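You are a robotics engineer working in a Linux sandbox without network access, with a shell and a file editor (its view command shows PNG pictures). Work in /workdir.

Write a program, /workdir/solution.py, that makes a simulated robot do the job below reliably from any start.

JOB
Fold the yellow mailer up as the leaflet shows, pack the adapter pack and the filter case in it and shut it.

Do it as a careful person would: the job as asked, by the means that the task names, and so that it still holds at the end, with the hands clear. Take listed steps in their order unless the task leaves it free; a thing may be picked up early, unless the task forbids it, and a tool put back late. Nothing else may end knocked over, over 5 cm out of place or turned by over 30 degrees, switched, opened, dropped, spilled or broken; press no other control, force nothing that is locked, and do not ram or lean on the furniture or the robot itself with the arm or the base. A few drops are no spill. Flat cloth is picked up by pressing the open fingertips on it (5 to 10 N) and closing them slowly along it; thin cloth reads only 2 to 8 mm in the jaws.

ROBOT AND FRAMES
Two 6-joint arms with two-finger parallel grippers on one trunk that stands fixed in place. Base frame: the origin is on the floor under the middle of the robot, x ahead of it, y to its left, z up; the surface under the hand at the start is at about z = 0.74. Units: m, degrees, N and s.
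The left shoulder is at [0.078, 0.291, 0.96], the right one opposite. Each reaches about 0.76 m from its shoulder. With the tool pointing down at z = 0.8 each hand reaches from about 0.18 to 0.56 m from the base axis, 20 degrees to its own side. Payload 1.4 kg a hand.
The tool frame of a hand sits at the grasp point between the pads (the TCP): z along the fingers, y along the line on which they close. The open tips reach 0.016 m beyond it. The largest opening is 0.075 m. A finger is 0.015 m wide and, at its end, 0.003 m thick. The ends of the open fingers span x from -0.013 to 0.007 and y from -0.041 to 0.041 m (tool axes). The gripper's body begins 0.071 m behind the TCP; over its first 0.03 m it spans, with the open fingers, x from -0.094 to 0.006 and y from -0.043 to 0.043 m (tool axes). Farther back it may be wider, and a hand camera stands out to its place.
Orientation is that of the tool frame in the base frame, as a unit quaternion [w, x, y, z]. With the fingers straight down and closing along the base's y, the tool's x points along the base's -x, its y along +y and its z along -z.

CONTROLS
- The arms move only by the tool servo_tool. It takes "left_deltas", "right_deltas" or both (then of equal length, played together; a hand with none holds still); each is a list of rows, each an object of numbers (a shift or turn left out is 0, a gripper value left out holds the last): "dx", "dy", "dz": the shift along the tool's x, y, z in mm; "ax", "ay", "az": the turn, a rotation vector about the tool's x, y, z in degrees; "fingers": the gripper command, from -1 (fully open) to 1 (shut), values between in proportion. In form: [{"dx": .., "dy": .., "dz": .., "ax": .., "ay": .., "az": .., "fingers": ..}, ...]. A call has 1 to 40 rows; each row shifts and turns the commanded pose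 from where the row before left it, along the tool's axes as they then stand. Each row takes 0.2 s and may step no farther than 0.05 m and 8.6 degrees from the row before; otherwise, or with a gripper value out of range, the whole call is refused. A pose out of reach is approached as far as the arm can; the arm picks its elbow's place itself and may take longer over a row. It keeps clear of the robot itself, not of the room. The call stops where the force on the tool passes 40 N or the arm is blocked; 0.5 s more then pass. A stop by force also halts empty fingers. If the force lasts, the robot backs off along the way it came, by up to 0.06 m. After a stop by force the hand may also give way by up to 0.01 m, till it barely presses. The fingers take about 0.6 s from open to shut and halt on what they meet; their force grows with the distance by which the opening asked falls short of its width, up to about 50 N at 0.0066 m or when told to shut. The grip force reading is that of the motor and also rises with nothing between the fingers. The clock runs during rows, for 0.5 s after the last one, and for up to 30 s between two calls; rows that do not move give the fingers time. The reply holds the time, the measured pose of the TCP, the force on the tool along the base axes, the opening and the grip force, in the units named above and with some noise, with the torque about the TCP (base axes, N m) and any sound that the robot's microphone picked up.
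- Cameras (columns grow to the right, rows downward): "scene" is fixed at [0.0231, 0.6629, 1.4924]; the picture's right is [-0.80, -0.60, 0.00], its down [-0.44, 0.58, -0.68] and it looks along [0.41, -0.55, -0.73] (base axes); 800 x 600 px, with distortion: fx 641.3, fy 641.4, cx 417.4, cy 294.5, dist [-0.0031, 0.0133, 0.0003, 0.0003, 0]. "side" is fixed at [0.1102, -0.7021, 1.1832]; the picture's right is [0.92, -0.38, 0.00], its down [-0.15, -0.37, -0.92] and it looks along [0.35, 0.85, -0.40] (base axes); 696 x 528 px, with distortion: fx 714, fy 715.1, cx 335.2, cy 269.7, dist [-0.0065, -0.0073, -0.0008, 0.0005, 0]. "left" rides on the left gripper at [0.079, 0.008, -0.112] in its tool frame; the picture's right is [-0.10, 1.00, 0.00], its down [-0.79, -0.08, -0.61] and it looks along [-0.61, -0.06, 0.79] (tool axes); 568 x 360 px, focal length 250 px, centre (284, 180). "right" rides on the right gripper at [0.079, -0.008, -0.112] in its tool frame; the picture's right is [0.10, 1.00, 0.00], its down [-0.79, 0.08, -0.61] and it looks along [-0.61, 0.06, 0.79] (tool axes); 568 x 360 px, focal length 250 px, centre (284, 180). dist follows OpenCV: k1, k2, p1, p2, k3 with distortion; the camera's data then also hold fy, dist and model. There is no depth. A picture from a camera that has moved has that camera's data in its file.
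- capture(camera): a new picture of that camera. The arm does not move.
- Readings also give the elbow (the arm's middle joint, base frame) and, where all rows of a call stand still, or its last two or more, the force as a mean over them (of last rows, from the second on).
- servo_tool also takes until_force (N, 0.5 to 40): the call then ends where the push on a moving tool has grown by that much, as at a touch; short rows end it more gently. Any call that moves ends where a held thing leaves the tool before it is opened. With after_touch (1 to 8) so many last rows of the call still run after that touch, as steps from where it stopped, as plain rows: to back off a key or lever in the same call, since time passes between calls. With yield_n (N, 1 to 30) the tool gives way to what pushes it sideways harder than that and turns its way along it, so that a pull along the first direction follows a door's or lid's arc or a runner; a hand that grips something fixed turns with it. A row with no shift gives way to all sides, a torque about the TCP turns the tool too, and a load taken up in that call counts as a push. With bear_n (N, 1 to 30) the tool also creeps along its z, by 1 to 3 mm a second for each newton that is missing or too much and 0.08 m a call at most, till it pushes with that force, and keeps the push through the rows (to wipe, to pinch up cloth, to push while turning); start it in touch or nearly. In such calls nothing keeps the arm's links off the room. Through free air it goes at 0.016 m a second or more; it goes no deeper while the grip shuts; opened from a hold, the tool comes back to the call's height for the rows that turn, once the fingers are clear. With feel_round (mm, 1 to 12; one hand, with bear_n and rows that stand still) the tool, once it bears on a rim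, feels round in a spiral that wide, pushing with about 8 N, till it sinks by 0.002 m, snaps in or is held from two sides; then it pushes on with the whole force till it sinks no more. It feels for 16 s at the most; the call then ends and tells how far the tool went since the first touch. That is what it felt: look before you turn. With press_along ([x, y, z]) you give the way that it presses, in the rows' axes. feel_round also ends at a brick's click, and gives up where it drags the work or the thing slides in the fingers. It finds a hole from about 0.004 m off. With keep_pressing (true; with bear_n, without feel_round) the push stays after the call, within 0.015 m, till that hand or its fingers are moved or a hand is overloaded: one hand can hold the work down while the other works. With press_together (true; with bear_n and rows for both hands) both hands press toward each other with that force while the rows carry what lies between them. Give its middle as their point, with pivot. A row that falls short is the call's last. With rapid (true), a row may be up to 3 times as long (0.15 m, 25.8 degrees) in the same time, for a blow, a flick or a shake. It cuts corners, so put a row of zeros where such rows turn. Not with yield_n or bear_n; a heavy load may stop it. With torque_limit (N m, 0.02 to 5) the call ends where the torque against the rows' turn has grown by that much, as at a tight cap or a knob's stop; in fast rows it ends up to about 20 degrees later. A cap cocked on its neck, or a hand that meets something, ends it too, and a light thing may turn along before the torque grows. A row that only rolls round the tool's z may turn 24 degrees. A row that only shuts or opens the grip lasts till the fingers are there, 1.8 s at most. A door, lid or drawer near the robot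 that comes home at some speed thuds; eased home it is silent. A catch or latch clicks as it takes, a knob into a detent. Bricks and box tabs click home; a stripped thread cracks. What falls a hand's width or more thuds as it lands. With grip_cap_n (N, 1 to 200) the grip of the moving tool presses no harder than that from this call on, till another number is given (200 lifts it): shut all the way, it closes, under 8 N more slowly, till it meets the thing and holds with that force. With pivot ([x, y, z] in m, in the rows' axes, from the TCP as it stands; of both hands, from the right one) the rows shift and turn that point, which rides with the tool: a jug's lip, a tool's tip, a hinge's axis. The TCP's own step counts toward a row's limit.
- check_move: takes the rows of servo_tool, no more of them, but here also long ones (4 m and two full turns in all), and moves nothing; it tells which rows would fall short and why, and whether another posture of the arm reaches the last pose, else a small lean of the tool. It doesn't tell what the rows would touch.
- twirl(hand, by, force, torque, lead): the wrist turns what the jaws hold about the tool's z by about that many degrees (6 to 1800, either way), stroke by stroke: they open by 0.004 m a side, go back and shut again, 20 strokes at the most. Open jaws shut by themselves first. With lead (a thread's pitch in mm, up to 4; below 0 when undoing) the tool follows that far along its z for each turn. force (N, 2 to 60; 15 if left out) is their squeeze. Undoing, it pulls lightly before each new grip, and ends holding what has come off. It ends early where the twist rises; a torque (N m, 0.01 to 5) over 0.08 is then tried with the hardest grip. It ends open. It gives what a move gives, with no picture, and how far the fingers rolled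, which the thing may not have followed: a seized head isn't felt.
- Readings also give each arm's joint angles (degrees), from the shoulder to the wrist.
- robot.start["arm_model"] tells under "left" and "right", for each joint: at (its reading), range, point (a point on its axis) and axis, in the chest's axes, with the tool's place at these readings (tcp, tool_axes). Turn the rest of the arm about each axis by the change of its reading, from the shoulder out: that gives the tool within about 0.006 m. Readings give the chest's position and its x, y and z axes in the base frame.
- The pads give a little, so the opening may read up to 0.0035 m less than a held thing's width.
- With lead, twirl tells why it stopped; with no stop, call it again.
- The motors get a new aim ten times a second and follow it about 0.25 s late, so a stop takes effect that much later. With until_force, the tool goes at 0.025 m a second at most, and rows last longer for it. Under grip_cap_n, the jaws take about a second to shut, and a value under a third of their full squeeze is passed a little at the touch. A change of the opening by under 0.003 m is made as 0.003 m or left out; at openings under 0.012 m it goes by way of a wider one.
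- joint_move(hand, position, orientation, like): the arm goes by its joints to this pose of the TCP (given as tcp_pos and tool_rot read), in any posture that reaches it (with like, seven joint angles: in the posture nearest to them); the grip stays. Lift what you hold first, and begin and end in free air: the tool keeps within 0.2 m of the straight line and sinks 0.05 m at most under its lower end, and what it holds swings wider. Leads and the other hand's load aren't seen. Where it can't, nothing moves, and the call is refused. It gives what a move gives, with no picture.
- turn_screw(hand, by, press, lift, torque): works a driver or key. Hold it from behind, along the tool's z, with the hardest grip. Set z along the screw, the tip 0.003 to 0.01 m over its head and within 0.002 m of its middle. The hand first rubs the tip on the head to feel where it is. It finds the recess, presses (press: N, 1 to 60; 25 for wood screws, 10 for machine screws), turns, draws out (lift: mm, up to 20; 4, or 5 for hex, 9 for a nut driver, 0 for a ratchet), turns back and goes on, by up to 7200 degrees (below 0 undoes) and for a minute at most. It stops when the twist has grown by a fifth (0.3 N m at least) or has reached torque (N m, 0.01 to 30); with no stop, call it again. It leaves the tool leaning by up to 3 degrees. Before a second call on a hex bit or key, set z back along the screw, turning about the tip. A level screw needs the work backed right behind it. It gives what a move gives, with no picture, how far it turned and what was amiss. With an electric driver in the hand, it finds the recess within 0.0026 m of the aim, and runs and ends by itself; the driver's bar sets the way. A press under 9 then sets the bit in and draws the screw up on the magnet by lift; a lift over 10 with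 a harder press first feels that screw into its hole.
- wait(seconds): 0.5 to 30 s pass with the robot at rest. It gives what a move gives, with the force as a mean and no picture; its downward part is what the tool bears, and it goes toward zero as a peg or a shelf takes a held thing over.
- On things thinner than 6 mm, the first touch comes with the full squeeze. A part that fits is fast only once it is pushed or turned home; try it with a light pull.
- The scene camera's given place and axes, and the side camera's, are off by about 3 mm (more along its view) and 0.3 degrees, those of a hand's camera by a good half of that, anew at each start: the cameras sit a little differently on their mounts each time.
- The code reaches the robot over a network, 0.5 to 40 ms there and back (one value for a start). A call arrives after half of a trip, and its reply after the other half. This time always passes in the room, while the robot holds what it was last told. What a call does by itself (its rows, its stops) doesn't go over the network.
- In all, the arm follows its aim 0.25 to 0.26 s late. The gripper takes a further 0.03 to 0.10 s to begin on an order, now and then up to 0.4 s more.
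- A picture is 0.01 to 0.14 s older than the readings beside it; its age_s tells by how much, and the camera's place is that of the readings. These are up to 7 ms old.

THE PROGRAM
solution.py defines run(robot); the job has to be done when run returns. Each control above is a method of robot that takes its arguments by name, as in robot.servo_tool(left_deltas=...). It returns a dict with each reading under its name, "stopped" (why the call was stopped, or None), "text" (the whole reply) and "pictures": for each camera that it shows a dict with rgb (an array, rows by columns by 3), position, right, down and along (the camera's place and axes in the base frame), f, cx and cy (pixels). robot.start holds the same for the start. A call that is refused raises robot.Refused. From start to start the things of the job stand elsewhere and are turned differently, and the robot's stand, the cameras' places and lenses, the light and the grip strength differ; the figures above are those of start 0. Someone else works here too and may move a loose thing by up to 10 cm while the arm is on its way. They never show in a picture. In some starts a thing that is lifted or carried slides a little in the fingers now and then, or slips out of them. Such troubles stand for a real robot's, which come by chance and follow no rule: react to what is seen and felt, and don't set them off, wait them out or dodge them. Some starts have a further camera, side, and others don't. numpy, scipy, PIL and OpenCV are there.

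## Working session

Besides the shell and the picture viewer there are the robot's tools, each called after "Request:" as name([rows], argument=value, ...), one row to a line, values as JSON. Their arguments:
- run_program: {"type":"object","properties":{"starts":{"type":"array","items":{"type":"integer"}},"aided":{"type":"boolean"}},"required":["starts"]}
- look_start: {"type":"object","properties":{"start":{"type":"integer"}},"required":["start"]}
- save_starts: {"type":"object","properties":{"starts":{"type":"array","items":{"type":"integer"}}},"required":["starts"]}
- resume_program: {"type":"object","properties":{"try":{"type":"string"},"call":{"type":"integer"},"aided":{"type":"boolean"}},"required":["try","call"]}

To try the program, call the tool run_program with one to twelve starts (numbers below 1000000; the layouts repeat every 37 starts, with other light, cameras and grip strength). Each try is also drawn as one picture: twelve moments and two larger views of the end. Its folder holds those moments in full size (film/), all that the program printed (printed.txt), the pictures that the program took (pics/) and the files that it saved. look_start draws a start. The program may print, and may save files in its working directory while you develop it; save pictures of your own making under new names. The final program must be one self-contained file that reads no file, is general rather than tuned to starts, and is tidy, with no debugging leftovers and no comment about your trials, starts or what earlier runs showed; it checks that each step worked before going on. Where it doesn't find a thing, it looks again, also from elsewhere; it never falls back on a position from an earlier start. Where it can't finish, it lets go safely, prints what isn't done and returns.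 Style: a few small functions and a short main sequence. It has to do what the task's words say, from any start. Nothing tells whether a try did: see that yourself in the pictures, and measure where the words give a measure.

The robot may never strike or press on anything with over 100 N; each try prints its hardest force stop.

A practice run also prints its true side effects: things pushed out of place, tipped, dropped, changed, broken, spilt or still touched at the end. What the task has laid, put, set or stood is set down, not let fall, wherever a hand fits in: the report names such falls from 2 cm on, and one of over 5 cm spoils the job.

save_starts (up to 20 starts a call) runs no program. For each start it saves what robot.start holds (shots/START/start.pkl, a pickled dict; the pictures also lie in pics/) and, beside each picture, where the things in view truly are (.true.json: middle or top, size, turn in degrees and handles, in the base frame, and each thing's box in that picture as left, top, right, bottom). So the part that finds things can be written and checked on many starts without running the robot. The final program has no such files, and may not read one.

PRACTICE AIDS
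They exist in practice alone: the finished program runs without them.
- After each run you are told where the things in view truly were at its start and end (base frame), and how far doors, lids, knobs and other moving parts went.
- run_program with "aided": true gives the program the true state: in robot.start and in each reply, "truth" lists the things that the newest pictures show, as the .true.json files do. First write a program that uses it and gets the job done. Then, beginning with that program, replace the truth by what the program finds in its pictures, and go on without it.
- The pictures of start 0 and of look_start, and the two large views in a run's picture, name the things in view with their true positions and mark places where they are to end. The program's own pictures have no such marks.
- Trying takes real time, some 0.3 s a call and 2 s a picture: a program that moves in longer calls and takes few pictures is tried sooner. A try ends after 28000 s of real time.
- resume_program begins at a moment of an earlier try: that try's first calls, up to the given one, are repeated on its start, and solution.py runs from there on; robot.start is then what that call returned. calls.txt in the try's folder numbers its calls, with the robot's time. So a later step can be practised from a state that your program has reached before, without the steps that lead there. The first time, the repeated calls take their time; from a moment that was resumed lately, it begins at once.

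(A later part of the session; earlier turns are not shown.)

```bash
cd /workdir; cat solution.py
```

```text
import sys;sys.path.insert(0,'/workdir')
from lab import *
def cal(spy,cell,L,R):
    cell.mailer.frame=spy.frame()
    if not spy.dry: calibrate(cell)
    cell.move({R:[cell.park(R)]})
def caught(spy,cell,L,R):
    stop=at(-46,25,CARD,-90,0,2.5,75,1,4)
    press(cell,L,stop,45)
    cell.move({L:[changed(stop,gap=65)]*4+[changed(stop,gap=65,push=16,roll=0)]*2},grip_cap_n=5)
    stop=changed(stop,push=18)
    cell.move({L:[changed(stop,gap=60,roll=-a) for a in range(0,27,2)]},grip_cap_n=10);spy.show('rolled','fw',L,1);print(cell.reply['left_gripper_force'])
    cell.move({L:[changed(stop,roll=-26)]*2+[at(-47,25,30,-90,0,-26,75,1),at(-60,25,50,-90,0,20,75,1)]});spy.show('off','fw',L,1)
    check(spy,cell,'fw',dict(fw=8))
def front(spy,cell,L,R):
    rest=cell.mailer.fold['front wall']
    hold=at(25,50,CARD,0,10,-40,0,0,22)
    d=min(10,61*way(rest)[1]-2)
    def S(a,force=3):
        x,z=(-56.5,1.3)+61*way(180-a)-d*way(180-max(a,70))
        f=force*way(90-a)-5*max(way(a)[0],0)*way(180-a)
        return at(x,25,z,-90,0,20,60,-1,-f[1],f[0])
    s0=above(S(rest),0)
    cell.move({R:[above(hold,100)],L:[changed(s0,x=-130,z=50)]})
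    press(cell,R,hold)
    cell.move({L:[changed(s0,x=-130,z=20),changed(s0,x=-125),s0]+[S(a) for a in (rest,rest+5,30,45,60,75,90,105,120,135)]+[S(144,10)]},speed=80);spy.show('over','fw lfe',L,-1)
    cell.reply=spy.wait(seconds=15);spy.show('held','fw lfe',L,-1)
    cell.move({L:[S(a) for a in (120,100,80)]+[changed(s0,x=-75,z=90)]})
    cell.move({R:[above(hold,0),above(hold,100)]})
    check(spy,cell,'fw fe',dict(fw=85))
def tilted(a,gap,h=0):
    return above(stop_of(pose((-56.5,0,1.3),turn(Y,-a))@pose((56.5,0,-1.3))@tool_pose(at(-56.5,52,28,-90,30,0)),gap,0),h)
def B(a,force=1.2,d=30):
    o=np.interp(a,[30,90],[15,0]),np.interp(a,[30,60,148],[14,14,5]),np.interp(a,[30,90],[-59,-50])
    x,z=(56.5,1.3)+190*way(a)+(2+8*way(a-90)[0])*way(a-90);f=force*way(a+90)
    return at(*((x,72.7,z)+d*tool_pose(at(0,0,0,*o))[:3,2]),*o,75,1,-f[1],f[0])
hold=at(-20,78,CARD,-105,40,10,0,0,20);flap=at(0,185,CARD,-90,42,0,70,0,25)
def back1(spy,cell,L,R):
    g=tilted(5,40);u=B(8,0);print(u)
    cell.move({R:[changed(above(g,70),y=90),above(g,40),g],L:[at(130,200,120,10,20,-50,75,1),changed(u,y=92,z=30)]})
    cell.move({R:[tilted(5,0)]*4+[tilted(45,0,50)]},grip_cap_n=25);spy.show('tilt','fw bw',R);print(spy.truth.get('tuck flap'))
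    cell.move({L:[changed(u,y=90),u]},speed=80);spy.show('under','fw bw llw',L,1)
    cell.move({R:[tilted(10,0,15),tilted(5,0),tilted(5,40),tilted(5,40),tilted(5,40,50)]});spy.show('let go','fw bw llw',L,1)
    cell.move({R:[changed(hold,z=85,y=120,x=-45,push=0)]})
    press(cell,R,hold,60);spy.show('hold','fw bw llw tf',R)
    for aa in ((10,20,35),(50,65),(80,95,104)):
        cell.move({L:[B(a) for a in aa]},speed=160);spy.show(aa[-1],'fw bw lid llw tf',L,1)
    cell.reply=spy.wait(seconds=4)
    cell.move({L:[B(a) for a in (90,75,60,45,35)]});spy.show('back','fw bw lid llw tf',L,1)
def W(a,r,force,pitch=5):
    x,z=(56.5,1.3)+r*way(a)+5*way(a-90);f=force*way(a+90)
    return at(x,55,z,0,pitch,-50,75,1,-f[1],f[0])
def back2(spy,cell,L,R):
    cell.move({R:[above(hold,0),above(hold,10),above(flap,15)]})
    press(cell,R,flap,10);spy.show('hold','fw bw llw',R)
    cell.move({L:[B(a) for a in (45,60,75,90,105,120,130)]+[W(126,100,2),W(126,55,3)]},speed=160);spy.show('slid','fw bw lid llw row lbe tf',L,1)
    cell.move({L:[W(135,55,5),W(145,55,11),W(154,55,13)]},speed=80)
    cell.reply=spy.wait(seconds=15);spy.show('held','fw bw lid lbe',L,1)
    cell.move({L:[W(145,55,8),W(130,55,3),W(110,55,1),W(90,55,0,0)]},speed=160);expect(cell,bw=90,be=-25)
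    cell.move({L:[at(95,70,56,0,0,-50,75,1),at(95,160,56,0,0,-50,30,1),at(70,175,60,0,10,-50,0,1),at(0,175,90,0,20,-50,0,1)]})
    cell.move({R:[above(flap,0),above(flap,100)]})
    check(spy,cell,'fw fe bw be lid lw tf',dict(bw=80))
def E(sg,e,force=2.2,back=0):
    u=np.array([-sg*way(e)[1],way(e)[0]]);v=np.array([-sg*way(e)[0],-way(e)[1]])
    o=(np.interp(e,[0,90,142],[5,15,35]),np.interp(e,[90,142],[5,0]),-58) if sg>0 else (np.interp(e,[0,45,110],[-22,-15,15]),np.interp(e,[110,142],[18,10]),-58)
    t=(5 if sg>0 else np.interp(e,[0,90],[12,4]))+back
    return at(*((sg*57,85)+43*u-t*v),13,*o,0,0,0,*(force*v))
def ears_of(spy,cell,H,O):
    n=H.name[0]
    press(cell,O,flap,60)
    for sg,k in ((1,n+'be'),(-1,n+'fe')):
        e0=cell.mailer.fold[LONG[k]];s0=E(sg,e0,0,18)
        cell.move({H:[changed(s0,x=0 if sg>0 else -50,y=170,z=70),changed(s0,y=160,z=40)]})
        cell.move({H:[changed(s0,y=150),s0]},speed=80)
        for ee in ((e0,10,35,60,90,115,140),):
            cell.move({H:[E(sg,e) for e in ee]},speed=80);spy.show(f'{k} {ee[-1]}',f'fw bw {k} {n}lw',H)
        cell.reply=spy.wait(seconds=10);expect(cell,**{k:75})
        cell.move({H:[E(sg,115,.5),E(sg,90,0),E(sg,70,0),changed(E(sg,70,0),x=sg*20,y=140,z=50)]},speed=120);spy.show('off',f'fw bw {k} {n}lw',H)
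    if n=='l':
        w=lambda x,y,fx=0: at(x,y,48,0,0,-55,0,0,0,fx)
        cell.move({H:[w(20,165),w(90,165),w(90,65)]})
        cell.move({H:[w(70,65),w(59,65,-1),w(59,65,-1),w(59,65,-1)]},speed=60);spy.show('upright','fw bw lid',H)
        cell.move({H:[w(90,65),w(90,165),at(0,175,90,0,20,-50)]})
    cell.move({O:[above(flap,0),above(flap,100)]})
    check(spy,cell,'fw fe bw be lid lw tf')
def ears1(spy,cell,L,R): ears_of(spy,cell,R,L)
def ears2(spy,cell,L,R): ears_of(spy,cell,L,R)
def grip(a,gap,h=0,y=35):
    return above(stop_of(pose((-56.5,0,1.3),turn(Y,-a))@pose((56.5,0,-1.3))@tool_pose(at(-56.5,y,30,-90,30,0)),gap,0),h)
def A(b,force=1):
    y,z=(88.2,1.3)+100*way(b)+3*way(b-90);f=force*way(b+90)
    return at(np.interp(b,[10,90],[0,-12]),y,z,0,np.interp(b,[10,90],[25,38]),-50,0,-1,-f[1],0,f[0])
def J(inner,outer,push=0,fy=0,x=-12,pitch=38):
    d=np.subtract(outer,inner)
    return at(x,*inner,0,pitch,np.degrees(np.arctan2(d[1]/way(pitch)[0],d[0])),np.hypot(d[0],d[1]/way(pitch)[0]),-1,push,0,fy)
def P(z,gap,push=0): return at(0,90,z,0,35,0,gap,1,push)
def rolled(stop,a):
    return stop_of(pose((0,90,0),turn(X,-a))@pose((0,-90,0))@tool_pose(stop),stop[6],stop[7])
def roll_of(spy,cell,H):
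    n=H.name[0];keys=f'fw bw {n}ow {n}wt {n}iw {n}fe {n}be {n}lw'
    cell.move({H:[A(b) for b in (20,35,50,65,80,92)]},speed=120);spy.show('A',keys,H,-1)
    for js in ([J((86,103),(130,52)),J((74,98),(108,48),fy=-2),J((64,84),(90,46),fy=-3)],[J((69,70),(90,45),3,-3),J((69,61),(90,42),5,-3)],[J((63,48),(90,39),3,-2,-8),J((62,38),(90,38),2,-1,-4,36)]):
        cell.move({H:js},speed=60,may_slip=True);spy.show(f'J{js[-1][1:3]}',keys,H,-1)
    def go(tag,stops,**kw): cell.move({H:stops},speed=50,may_slip=True,**kw);spy.show(tag,keys,H,1);print('   grip',cell.reply[H.name+'_gripper_force'])
    go('a',[P(17,30)])
    for cap,push in ((6,14),(10,20),(16,28)):
        go('b',[P(19,0)]*4,grip_cap_n=200)
        cell.mailer.frame=cell.mailer.frame@pose((0,H.s*(cell.tip(H,1)[1]-90),0))
        go('c',[P(19,0)]*3+[P(15,0,push)]*3,grip_cap_n=cap)
        if 'click' in str(cell.reply.get('heard')): break
        go('o',[P(19,14)]*2)
def side1(spy,cell,H,O):
    n=H.name[0];keys=f'fw bw {n}ow {n}wt {n}iw {n}fe {n}be'
    g=grip(7,40);u=changed(A(10,0),z=30)
    cell.move({O:[changed(above(g,70),y=90),above(g,40),g],H:[at(-20,200,110,0,25,-50,0,-1),changed(u,y=238,z=40)]})
    t0=cell.tip(O)
    cell.move({O:[grip(7,0)]*4+[grip(32,0,60)]},grip_cap_n=200);spy.show('lift',keys,O)
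    cell.move({H:[changed(u,y=230),u]},speed=120)
    cell.move({O:[grip(10,0,15),grip(0,0),grip(0,0)],H:[A(10,0)]},speed=100)
    cell.move({O:[changed(grip(0,0),push=14,fy=-2)]*2},speed=50);spy.show('down',keys,O)
    d=(cell.tip(O)-t0-grip(0,0)+grip(7,0))*O.mirror;print(d[:4]);cell.mailer.frame=cell.mailer.frame@pose((d[0],d[1],0));print(place_of(cell.mailer.frame))
    roll_of(spy,cell,H)
def side2(spy,cell,L,R):
    keys='fw bw row rwt riw rfe rbe lwt liw';u=changed(A(10,0),z=30)
    cell.move({L:[P(15,0,5)]*3},grip_cap_n=200)
    g=grip(0,40)
    cell.move({R:[g,g,above(g,45),changed(above(g,70),y=90),at(-20,200,110,0,25,-50,0,-1),changed(u,y=238,z=40)]});spy.show('R off',keys,L,1)
    t0=cell.tip(L,1)
    cell.move({L:[rolled(P(17,0),15)]*2},speed=100);spy.show('tilt',keys,L,1);print(spy.truth['right inner wall']['centre'])
    cell.move({R:[changed(u,y=230),u]},speed=120)
    cell.move({L:[rolled(P(15,0),-3)]*3,R:[A(10,0)]},speed=100)
    cell.move({L:[changed(rolled(P(15,0),-3),push=16)]*2},speed=50);spy.show('down',keys,L,1);print(t0[:6],cell.tip(L,1)[:6],place_of(cell.mailer.frame))
    roll_of(spy,cell,R)
def let_go(spy,cell,L,R):
    wide=changed(P(17,26),y=98);up=changed(wide,x=-25,z=105)
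    cell.move({R:[wide]*3},may_slip=True)
    cell.move({R:[wide,up,changed(up,y=200)]},may_slip=True)
    target=on_table(395,130,10)
    cell.move({L:[P(19,0)]*4},frame=target,speed=80);cell.mailer.frame=target;spy.show('slid','bw lid',L,1)
    cell.move({L:[wide]*3},may_slip=True)
    cell.move({L:[wide,up]},may_slip=True)
    check(spy,cell,'bw lid lw tf',dict(fw=90,fe=90,be=90,ow=90,wt=82,iw=98))
def good(spy,n):
    t=spy.truth[n];return f"{n[:4]} {np.array(t['centre'])*1000} {t['yaw']} {t.get('tilt')}"
def pack(spy,cell,L,R):
    for name,y,w,k in (('adapter pack',-35,52,(90,270)),('filter case',35,56,(0,90,180,270))):
        t=spy.truth[name];g=at(3,0,9,0,33,0,75)
        Fs=[on_table(*np.array(t['centre'][:2])*1000,t['yaw']+a) for a in k]
        Fr=max(Fs,key=lambda f:min(margin(-1,f@TP(g,-1)),shelf('right',f@TP(g,-1),75)/2+3) if margin(-1,f@TP(g,-1))>0 else -99);print(place_of(Fr))
        cell.move({R:[above(g,110),above(g,40)]},frame=Fr)
        cell.move({R:[g,g]},frame=Fr,speed=80)
        g=changed(g,gap=0)
        cell.move({R:[g]*4},frame=Fr,grip_cap_n=20);print(good(spy,name),cell.reply['right_gripper_width'],cell.reply['right_gripper_force'])
        cell.move({R:[above(g,30)]},frame=Fr);print(good(spy,name),cell.reply['right_gripper_width'])
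        p=at(2,y,13,0,33,y/3,0)
        cell.move({R:[at(0,160,90,0,33,0),changed(p,z=90),changed(p,z=60)]});spy.show('over','bw lid',R);print(good(spy,name))
        cell.move({R:[p,p]},speed=80);spy.show('down','bw lid',R);print(good(spy,name))
        p=changed(p,gap=w+9)
        cell.move({R:[p]*3},may_slip=True);print(good(spy,name))
        cell.move({R:[p,changed(p,z=95,x=-10),at(-10,160,100,0,33,0,75)]},may_slip=True);spy.show('up','bw lid',R);print(good(spy,name))
    check(spy,cell,'bw lid lw tf')
BOX=dict(fw=90,bw=90,fe=90,be=90,ow=90,wt=82,iw=98)
def on_panel(name,stop,**f):
    i=NAMES.index(name);T=panel_poses(F(**BOX,**f))[i]@inv(panel_poses(F(**BOX))[i])
    out=stop_of(T@tool_pose(stop),stop[6],stop[7]);f=T[:3,:3]@(stop[9],stop[10],-stop[8]);out[8:]=-f[2],f[0],f[1]
    return out
def Tg(tf,p,gap=0,lid=0,y=48): return on_panel('tuck flap',at(56.5,y,197.4,-90,p,0,gap),tf=tf,lid=lid)
def Wg(e,force=2.5,back=0,lid=0):
    u=np.array([-way(e)[1],way(e)[0]]);v=np.array([-way(e)[0],-way(e)[1]])
    return on_panel('lid',at(*((56.5,77.3)+40*u-(5+back)*v),128,np.interp(e,[0,90,142],[5,15,35]),np.interp(e,[90,142],[5,0]),-58,0,0,0,*(force*v)),lid=lid)
def wing(spy,cell,H,lid):
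    k=H.name[0]+'lw';keys=f'lid tf llw rlw'
    s0=Wg(0,0,15,lid)
    cell.move({H:[changed(s0,y=170),s0]})
    for ee in ((0,20,45),(70,90,115,140,154)):
        cell.move({H:[Wg(e,.8+e/70,0,lid) for e in ee]},speed=80);spy.show(f'{k} {ee[-1]}',keys,H)
    cell.reply=spy.wait(seconds=10);expect(cell,**{k:87})
    cell.move({H:[Wg(115,1,0,lid),Wg(90,0,0,lid),Wg(70,0,0,lid),changed(Wg(70,0,0,lid),y=150)]},speed=120);spy.show('off',keys,H)
def tuck(spy,cell,L,R):
    expect(cell,**BOX);keys='lid tf llw rlw'
    g=Tg(0,80,40)
    cell.move({R:[changed(g,y=130),g],L:[changed(Wg(0,0,15),y=170)]})
    cell.move({R:[Tg(0,80)]*4},grip_cap_n=200)
    cell.move({R:[changed(Tg(0,80),push=6)]*2},speed=50);spy.show('pushed',keys,R)
    for aa in ((30,60),(90,122)):
        cell.move({R:[changed(Tg(a,85,0,-a/8),push=7) for a in aa]},speed=80);spy.show(aa[-1],keys,R)
    cell.reply=spy.wait(seconds=8)
    cell.move({R:[changed(Tg(a,85,0,-10),push=7) for a in (100,80)]},speed=80);spy.show('back',keys,R);expect(cell,tf=80,lid=-10)
def wing1(spy,cell,L,R):
    keys='lid tf llw rlw'
    wing(spy,cell,L,-10)
    g=Tg(72,82,30,-5);expect(cell,tf=72,lid=-5)
    cell.move({R:[Tg(72,82,0,-5),g,g]},speed=100,may_slip=True)
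    cell.move({R:[changed(g,y=130)]},may_slip=True);spy.show('off',keys,R)
    check(spy,cell,'lid lw tf')
def wing2(spy,cell,L,R):
    keys='lid tf llw rlw';tf,lid=70,0
    g=Tg(tf,25,50,lid,10)
    cell.move({L:[g+np.r_[-45*tool_pose(g)[:3,2],[0]*8],g],R:[changed(Wg(0,0,15),y=170)]})
    cell.move({L:[Tg(tf,25,0,lid,10)]*4},grip_cap_n=200);spy.show('held',keys,L);expect(cell,tf=tf+5,lid=-10)
    cell.move({L:[changed(Tg(tf,25,0,lid,10),push=7)]*2+[changed(Tg(tf+5,25,0,-10,10),push=7)]*2},speed=50);spy.show('pushed',keys,L)
    wing(spy,cell,R,-10)
    cell.move({L:[Tg(tf,25,0,lid,10),g,g]},may_slip=True)
    cell.move({L:[g+np.r_[-45*tool_pose(g)[:3,2],[0]*8]]},may_slip=True)
    check(spy,cell,'lid lw tf')
def V(l,tf,N=0,M=0,r=30):
    a=90+l+tf;d=r*way(a)+1.3*way(a-90);x,z=(56.5,62.4)+110*way(90+l)+d;rho=np.interp(l,[0,20,60],[3,20,35])
    u=way(rho)*(1.3-d@way(l))/way(rho-l)[0];u[1]/=way(15)[0];f=N*way(a+90)-M*way(l)
    return at(x,-45,z,-90,15,np.degrees(np.arctan2(u[1],u[0])),np.hypot(*u),-1,-f[1],f[0])
def close(spy,cell,L,R):
    keys='lid tf llw rlw';b=at(65,60,46,-4,0,-55);v=changed(V(0,68),gap=48)
    cell.move({R:[changed(b,yaw=4,x=76,y=140,z=70),changed(b,yaw=2,x=74,y=110)],L:[changed(v,z=205,y=40),changed(v,z=200)]});spy.show('near',keys,R)
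    cell.move({R:[changed(b,yaw=0,x=72),b,b]},speed=60);spy.show('ready',keys,R)
    expect(cell,lid=0,tf=110);cell.move({L:[changed(V(0,a,3),gap=48) for a in (90,110)]},speed=60);spy.show('open',keys,L,-1)
    for ss in ([(0,113,3,.5)]*2,[(15,113,3,1),(30,113,3,1.2)],[(45,113,3,1.5)],[(60,114,3,2)],[(71,113,3,2.5)]):
        expect(cell,lid=ss[-1][0],tf=ss[-1][1]);cell.move({L:[V(*s) for s in ss]},speed=60,may_slip=True);spy.show(ss[-1],keys,L,-1)
    def Lid(l,near,M):
        far=(56.5,62.4)+80*way(90+l)+1.3*way(l);u=far-near;u[1]/=way(15)[0];f=-M*way(l)
        return at(far[0],-45,far[1],-90,15,np.degrees(np.arctan2(u[1],u[0])),np.hypot(*u),1,-f[1],f[0])
    for l,near,M in ((77,(-53,71),3),(83,(-65,71),4),(90,(-78,66),5),(90,(-78,66),9)):
        expect(cell,lid=l,tf=180-l);cell.move({L:[Lid(l,near,M)]*2},speed=60,may_slip=True);spy.show(l,keys,L,1)
    cell.reply=spy.wait(seconds=10);p=Lid(90,(-78,66),0)
    cell.move({L:[p,above(p,80)],R:[changed(b,yaw=2,x=74),changed(b,yaw=4,x=76,y=140,z=70)]},may_slip=True);spy.show('off',keys,L)
    check(spy,cell,'lid',dict(lid=90,tf=90,lw=90))
    cell.reply=spy.wait(seconds=20);spy.show('end',keys)
def run(robot): stages(robot,[cal,caught,front,back1,back2,ears1,ears2,side1,side2,let_go,pack,tuck,wing1,wing2,close])
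```

```bash
cd /workdir; cat lab.py; cat dry.py; cat env.py; cat lib0.py; cat feas3.py
```

```text
"""development harness: resume, truth, dry runs, clearances, drawing"""
import os,sys,pickle,copy,time
import numpy as np,cv2
import core
from core import *
import kin,geo,caps as _c,lib0
from scipy.spatial import cKDTree
np.set_printoptions(precision=1,suppress=True,linewidth=200)
_C,_SH=pickle.load(open('/workdir/caps.pkl','rb'))
SHORT={n:''.join(w[0] for w in n.split()) for n in NAMES[1:]};SHORT['lid']='lid'
LONG={v:k for k,v in SHORT.items()}
VIEW=at(-70,130,150,-40,35,-15)
def G(gap): return 1-gap/37.5
def caps(name,T,gap): return _c.place(np.array([kin.chain(name,joints(1 if name=='left' else -1,T))]),np.array([G(gap)]),_C)
def armgap(TL,TR,gl,gr):
    a,b=caps('left',TL,gl);c,d=caps('right',TR,gr)
    return (_c.segdist(a[:,:,None],b[:,:,None],c[:,None],d[:,None])-_C[:,7][:,None]-_C[:,7]).min()
def shelf(name,T,gap):
    a,b=caps(name,T,gap);t=np.linspace(0,1,9)[:,None];p=a[:,2:,None]+t*(b-a)[:,2:,None]
    dx=p[...,0]-_SH[0];dz=np.maximum(p[...,2]-_SH[2],_SH[1]-p[...,2])
    return ((np.hypot(np.maximum(dx,0),np.maximum(dz,0))+np.minimum(np.maximum(dx,dz),0)).min(-1)-_C[2:,7]).min()
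def margin(s,T):
    try: q=joints(s,T)
    except Failed: return -99
    if q[2]<14.6: return -99
    return min((q-LIMITS[:,0]).min(),(LIMITS[:,1]-q).min())
_cl={}
def cloud(gap):
    k=round(gap)
    if k not in _cl: _cl[k]=geo.cloud(G(k))
    return _cl[k]
def gripgap(TL,TR,gl,gr):
    return cKDTree(apply(TL,cloud(gl))).query(apply(TR,cloud(gr))[::2],distance_upper_bound=99)[0].min()
from scipy.ndimage import distance_transform_edt
_DT=[(distance_transform_edt(np.pad(LABELS!=i,80,constant_values=True))/2).astype(np.float32) for i in range(len(NAMES))]
def cardgap(T,gap,fold,skip=(),tipfree=14):
    """clearance of the gripper (pose in mailer frame) to each panel, leaving out the last mm of the fingers"""
    P=cloud(gap);P=apply(T,P[P[:,2]<16-tipfree]);out={}
    for i,A in enumerate(panel_poses(fold)):
        if SHORT.get(NAMES[i],'floor') in skip: continue
        Q=apply(inv(A),P);u,v=(np.round((Q[:,:2]+CORNER)*2).astype(int)+80).T
        d=_DT[i][v.clip(0,1059),u.clip(0,979)]
        ins=d<.6;dd=np.hypot(d,np.maximum(np.abs(Q[:,2])-1.3,0)).min()
        if ins.any() and dd<4:
            z=Q[ins,2];z=z[np.abs(z)<40]
            if len(z) and z.min()<0<z.max() and np.sort(np.abs(z))[0]<4: dd=-min(z.max(),-z.min())
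        out[SHORT.get(NAMES[i],'floor')]=dd
    out['table']=P[:,2].min()
    return out
def F(**kw):
    f=dict.fromkeys(NAMES[1:],0.)
    for k,v in kw.items():
        for kk in ([k] if k in LONG else ['l'+k,'r'+k]): f[LONG[kk]]=v
    return f
def draw(scenes,path='/workdir/v/a.png',S=1.0):
    """scenes: list of (fold,[(T,gap)..],title); three views each"""
    rows=[]
    for fold,hands,title in scenes:
        ims=[]
        for R in (np.array([[0,-1,0],[-1,0,0],[0,0,-1.]]),np.array([[0,-1,0],[0,0,-1],[1,0,0.]]),np.array([[1,0,0],[0,0,-1],[0,1,0.]])):
            top=R[2,2]!=0;im=np.full((int(440*S) if top else int(440*S),int(560*S),3),235,np.uint8);c=np.array([280,240 if top else 400])*S
            items=[]
            for A,(_,_,_,o) in zip(panel_poses(fold),PANELS.values()):
                Q=apply(A,np.c_[o,np.zeros(len(o))])@R.T;items.append((Q[:,2].mean(),Q))
            for _,Q in sorted(items,key=lambda t:-t[0]):
                q=[np.round(Q[:,:2]*S+c).astype(np.int32)];cv2.fillPoly(im,q,(90,210,240));cv2.polylines(im,q,True,(0,70,110))
            for (T,gap),col in zip(hands,((200,0,0),(0,0,200))):
                for p in (apply(T,cloud(gap))@R.T)[:,:2]*S+c: cv2.circle(im,(int(p[0]),int(p[1])),0,col)
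            if not top: cv2.line(im,(0,int(c[1])),(9999,int(c[1])),(0,0,0))
            ims.append(im)
        cv2.putText(ims[0],title,(4,14),0,.45,(0,0,0));rows.append(np.hstack(ims))
    cv2.imwrite(path,np.vstack(rows))
def TP(stop,s=1): return tool_pose(np.array(stop)*[1,s,1,s,1,s,1,s,1,1,s])

class Spy:
    """wraps the robot: counts calls, keeps the truth and the state for resuming"""
    def __init__(s,robot):
        s.robot=robot;s.start=robot.start;s.Refused=robot.Refused;s.truth={};s.n=0;s.cell=None;s.pics=[];s.note(robot.start);s.last=robot.start;s.dry=isinstance(robot,Dry)
    def note(s,r):
        for t in r.get('truth',[]): s.truth[t['name'].replace('yellow mailer ','')]=t
    def key(s):
        r=s.last;return np.r_[np.r_[r['left_tcp_pos'],r['right_tcp_pos'],r['left_gripper_width']/3,r['right_gripper_width']/3]*1000,r['left_joint angles'],r['right_joint angles']]
    def mark(s,name):
        """a moment to resume from"""
        print(f'MARK {name} call {s.n} t={s.last["clock"]}')
        if s.dry: return
        c=s.cell;d={k:v for k,v in c.__dict__.items() if k not in('robot','reply')}
        with open('/workdir/marks.pkl','ab') as f: pickle.dump((s.key(),name,s.n,s.truth,d),f)
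    def restore(s):
        if s.start['clock']==0: return None
        f=open('/workdir/marks.pkl','rb');best=3;got=None
        try:
            while True:
                e=pickle.load(f);d=np.abs(e[0]-s.key()).sum()
                if d<best+.5: best=min(best,d);got=e
        except EOFError: pass
        assert got,'no mark here'
        s.n=got[2];s.truth={**got[3],**s.truth};s.cell.__dict__.update(got[4]);[setattr(h,'aim',h.told) for h in (s.cell.left,s.cell.right)];print('resumed at',got[1],s.n);return got[1]
    def __getattr__(s,k):
        def call(**kw):
            r=getattr(s.robot,k)(**kw);s.n+=1;s.note(r)
            if 'left_tcp_pos' in r: s.last=r
            if r.get('stopped'): print('  !STOP',s.n,r['stopped'][:110])
            for ln in r.get('text','').split('\n'):
                if 'click' in ln or 'thud' in ln or 'crack' in ln: print('  ~',s.n,ln[:150])
            if k=='capture' and not s.dry:
                pickle.dump(dict(pic=r['pictures'][kw['camera']],reply={a:b for a,b in s.last.items() if a not in('pictures','arm_model')},truth=dict(s.truth),cam=kw['camera'],
                    errors={h.name:h.errors for h in(s.cell.left,s.cell.right)},frame=s.cell.mailer.frame,fold=dict(s.cell.mailer.fold)),open(f'pic{s.n:03d}.pkl','wb'))
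            return r
        return call
    def frame(s):
        m=s.truth['yellow mailer'];return on_table(m['centre'][0]*1000,m['centre'][1]*1000,m['yaw']+90)
    def fold(s): return {n:s.truth[n]['now'] if n in s.truth else 0. for n in NAMES[1:]}
    def show(s,tag,keys='',hand=None,finger=0):
        c=s.cell;m=s.truth['yellow mailer'];t=''
        if hand:
            told=stop_of(inv(c.mailer.frame)@hand.true(hand.told),hand.gap,finger*hand.s)*hand.mirror;p=c.tip(hand,finger)
            t=f"{hand.name[0]} {p[:3]} off {p[:3]-told[:3]} w{p[6]:.0f} F{s.last[hand.name+'_wrist_force']}"
        print(s.n,tag,t,' '.join(f"{k}={s.truth[LONG[k]]['now']:.0f}" for k in keys.split() if LONG[k] in s.truth),'M',[round(v*1000) for v in m['centre']],m['yaw']+90,m.get('tilt'))
class Dry:
    Refused=ValueError
    def __init__(s,n):
        s.start=lib0.start(n);s.start['truth']=list(lib0.truth(n).values());s.H={h:Hand(h,s.start) for h in('left','right')};s.n=0;s.t=0
        s.T={h:s.H[h].told for h in s.H};s.g={h:75 for h in s.H};s.worst=np.full(5,99.)
    def reply(s):
        s.n+=1;r={k:v for k,v in s.start.items() if k not in('pictures','truth')};r['stopped']=None;r['clock']=round(s.t,1)
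        for h in s.H:
            r[h+'_tcp_pos']=list(s.T[h][:3,3]/1000);r[h+'_tool_rot']=list(kin.Rot.from_matrix(s.T[h][:3,:3]).as_quat(scalar_first=True));r[h+'_gripper_width']=s.g[h]/1000
        return r
    def servo_tool(s,**kw):
        rows={h:kw[h+'_deltas'] for h in s.H if h+'_deltas' in kw};w=[];cg={}
        for i in range(len(next(iter(rows.values())))):
            for h in rows:
                d=rows[h][i];v=np.array([d[k] for k in('dx','dy','dz','ax','ay','az')]);assert np.linalg.norm(v[:3])<50 and np.linalg.norm(v[3:])<8.6,v
                s.T[h]=s.T[h]@shift(v);s.g[h]=(1-d['fingers'])*37.5
            L,R=s.T['left'],s.T['right'];gl,gr=s.g['left'],s.g['right'];s.t+=.2
            w.append((gripgap(L,R,gl,gr),armgap(L,R,gl,gr),min(shelf(h,s.T[h],s.g[h]) for h in rows),margin(1,L),margin(-1,R)))
            if s.cell is not None and os.environ.get('CARD'):
                for h in rows:
                    for n,v in cardgap(inv(s.cell.mailer.frame)@s.T[h],s.g[h],s.cell.mailer.fold).items():
                        if v<cg.get(h[0]+':'+n,(4,))[0]: cg[h[0]+':'+n]=(v,i)
        if cg: fr=sys._getframe(3);print('  card',s.n+1,fr.f_code.co_name,fr.f_lineno,' '.join(f'{n}={v:.0f}@{i}' for n,(v,i) in cg.items()),'/',i,file=sys.stderr) if fr.f_code.co_name in os.environ['CARD'] else 0
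        k=np.argmin(w,0);w=np.min(w,0);s.t+=.5;s.worst=np.minimum(s.worst,w)
        if (w<[10,10,10,4,4]).any():
            fr=sys._getframe(3);print('!!',s.n+1,fr.f_code.co_name,fr.f_lineno,'grip,arm,shelf,limL,limR',w,'rows',k,*[joints(s.H[h].s,s.T[h]).round() for h in rows],file=sys.stderr)
        return s.reply()
    def wait(s,seconds): s.t+=seconds;return s.reply()
    def capture(s,camera):
        r=s.reply();r['pictures']=s.start['pictures'];return r
def begin(robot):
    spy=Spy(robot);cell=Cell(spy);spy.cell=cell
    if spy.dry: robot.cell=cell
    return spy,cell,spy.restore()
def expect(cell,**guess):
    for k,v in guess.items():
        for kk in ([k] if k in LONG else ['l'+k,'r'+k]): cell.mailer.fold[LONG[kk]]=v
def check(spy,cell,loose,guess={},**kw):
    """survey, and compare with the truth"""
    expect(cell,**guess)
    L={LONG[kk]:10 for k in loose.split() for kk in ([k] if k in LONG else ['l'+k,'r'+k])}
    keep=cell.mailer
    if spy.dry: cell.move({cell.left:settle(kw.get('view',VIEW)),cell.right:settle(kw.get('view',VIEW))});spy.capture(camera='left');spy.capture(camera='right');return
    share=survey(cell,L,**kw)
    print(spy.n,'survey %.2f'%share,place_of(cell.mailer.frame),place_of(spy.frame()),' '.join(f"{SHORT[n]}={cell.mailer.fold[n]:.0f}/{spy.truth[n]['now'] if n in spy.truth else np.nan:.0f}" for n in L))
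def stages(robot,steps,stop=None):
    """run the named steps, from the mark on if resumed"""
    spy,cell,res=begin(robot);names=[f.__name__ for f in steps]
    for f in steps[names.index(res)+1 if res else 0:]:
        try: f(spy,cell,cell.left,cell.right)
        except Failed as e: print('FAILED',f.__name__,str(e)[:80],[t.lineno for t in __import__('traceback').extract_tb(e.__traceback__)],file=sys.stderr if spy.dry else sys.stdout);return
        spy.mark(f.__name__)
        if f.__name__==stop: break
import sys,io,contextlib,lab,solution
d=lab.Dry(int(sys.argv[1]) if len(sys.argv)>1 else 0)
if len(sys.argv)>4:
    for t in d.start['truth']:
        if t['name']=='yellow mailer': t['centre']=[float(sys.argv[2])/1000,float(sys.argv[3])/1000,.741];t['yaw']=float(sys.argv[4])-90
with contextlib.redirect_stdout(io.StringIO()): solution.run(d)
print('dry ok',d.n,'calls',round(d.t),'s',d.worst)
import numpy as np,lib0,cv2
from core import *
EDGE=[200,185,296,344,150,283,194,248,146,194,248,197,197,197,146,290,200,200,290,238,195,200,248,245,238,245,293,195,187,286,296,187,296,148,200,300,300]
FOOT={0:(706,480,715,60),1:(700,330,708,-90),2:(770,297,824,-119),3:(866,300,925,-130),4:(664,220,680,-200),5:(811,310,850,-110),6:(722,445,715,20),7:(808,465,706,60),8:(606,358,712,-50),9:(728,370,693,-40),10:(808,410,776,-15),11:(744,220,715,-205),12:(718,245,722,-185),13:(728,385,696,-35),14:(626,170,730,-250),15:(779,125,808,-300),16:(680,235,792,-170),17:(664,430,738,20),18:(776,300,846,-115),19:(690,365,820,-25),
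20:(690,258,677,-190),21:(728,160,632,-232),22:(766,226,744,-210),23:(792,290,741,-120),24:(792,510,741,73),25:(830,320,728,-110),26:(872,530,734,124),27:(715,200,712,-225),28:(763,275,677,-155),29:(818,390,840,-50),30:(843,300,808,-130),31:(706,400,706,-20),32:(779,258,824,-170),33:(730,400,606,-23),34:(709,204,738,-212),35:(840,310,773,-105),36:(746,287,872,-110)}
def tray(n):
    t=lib0.truth(n);a,b=t['adapter pack'],t['filter case'];c=(np.array(a['centre'])+b['centre'])*500
    return on_table(c[0],c[1],a['yaw'])
def tray_gap(n,P):
    q=np.abs(apply(inv(tray(n)),P)[:,:2])-(60,100);return (np.linalg.norm(np.maximum(q,0),axis=1)+np.minimum(q.max(1),0)).min()
def foot_gap(n,P):
    a,b=np.array(FOOT[n],float).reshape(2,2);u=(b-a)/np.linalg.norm(b-a);v=np.array([-u[1],u[0]]);L=np.linalg.norm(b-a)
    d=P[:,:2]-(a+b)/2-v*100;q=np.abs(np.c_[d@u,d@v])-(L/2,100);return (np.linalg.norm(np.maximum(q,0),axis=1)+np.minimum(q.max(1),0)).min()
def start_pose(n):
    m=lib0.truth(n)['yellow mailer'];return m['centre'][0]*1000,m['centre'][1]*1000,m['yaw']+90
if __name__=='__main__':
  for n in range(37):
    o=[]
    for x in (340,395,430):
        o.append([next(y for y in range(0,400,5) if tray_gap(n,apply(on_table(x,y,psi),RIM))>10) for psi in (0,10,20)])
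    xm=[next((x for x in range(500,250,-5) if foot_gap(n,apply(on_table(x,y,10),RIM))>10),0) for y in (130,180,230,280)]
    print(n,EDGE[n],'ymin',o,'xmax',xm)
import json,pickle,numpy as np,cv2
def truth(s):
    th={}
    for c in ['scene','side','left','right']:
        try:
            for t in json.load(open(f'/workdir/shots/{s}/pics/000_{c}.true.json'))['things']: th[t['name']]=t
        except Exception as e: pass
    return th
def start(s): return pickle.load(open(f'/workdir/shots/{s}/start.pkl','rb'))
def project(cam,P):
    P=np.asarray(P,float)-cam['position']
    x,y,z=P@cam['right'],P@cam['down'],P@cam['along']
    x=x/z;y=y/z
    if 'dist' in cam:
        k1,k2,p1,p2,k3=cam['dist'];r=x*x+y*y
        g=1+k1*r+k2*r*r+k3*r**3
        x,y=x*g+2*p1*x*y+p2*(r+2*x*x),y*g+p1*(r+2*y*y)+2*p2*x*y
    return np.stack([cam['cx']+cam['f']*x,cam['cy']+cam.get('fy',cam['f'])*y],-1)
def mpose(th):
    # least squares pose from all parts
    m=th['yellow mailer'];return np.array(m['centre']),np.radians(m['yaw']+90)
import pickle,sys
from plan import *
LOG=pickle.load(open('log.pkl','rb'))
ROOM=np.array([[-143,168],[-83,113],[26,168],[-82,82],[8,172],[-112,112]])
def soft(s,T,tip):
    q=joints(s,T);c=q.clip(*ROOM.T)
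    if (c==q).all(): return q,0
    def mis(q):
        A=forward(s,q);return np.r_[(apply(A,tip)-apply(T,tip))*3,rotvec(T[:3,:3].T@A[:3,:3])]
    r=least_squares(mis,c,bounds=ROOM.T+np.array([[-1e-6],[1e-6]]),xtol=1e-3);return r.x,np.linalg.norm(r.fun[3:])
def ev(stage,w):
    best=(0,'');sb=(99,'')
    seen=set()
    for st,(fn,ln),s,x in LOG:
        if st!=stage or fn=='survey' or (s,x.tobytes()) in seen or (fn=='go' and x[8]>14): continue
        seen.add((s,x.tobytes()))
        T=on_table(*w)@TP(x,s);q,d=soft(s,T,TIP+s*x[7]*x[6]/2*Y);T=forward(s,q)
        if d>best[0]: best=(d,f"{'L' if s>0 else 'R'}{ln}")
        if T[0,3]<380:
            sh=shelf('left' if s>0 else 'right',T,x[6])
            if sh<sb[0]: sb=(sh,f"{'L' if s>0 else 'R'}{ln}")
    return f'{best[0]:2.0f} {best[1]:4s}'+(f'S{sb[0]:.0f}{sb[1]}' if sb[0]<8 else '').ljust(9)
if __name__=='__main__':
  S=sys.argv[1].split();print(' '*14,*[f'{s:16s}' for s in S])
  for w in eval(sys.argv[2]): print(f'{str(w):14s}',*[ev(s,w) for s in S])
```

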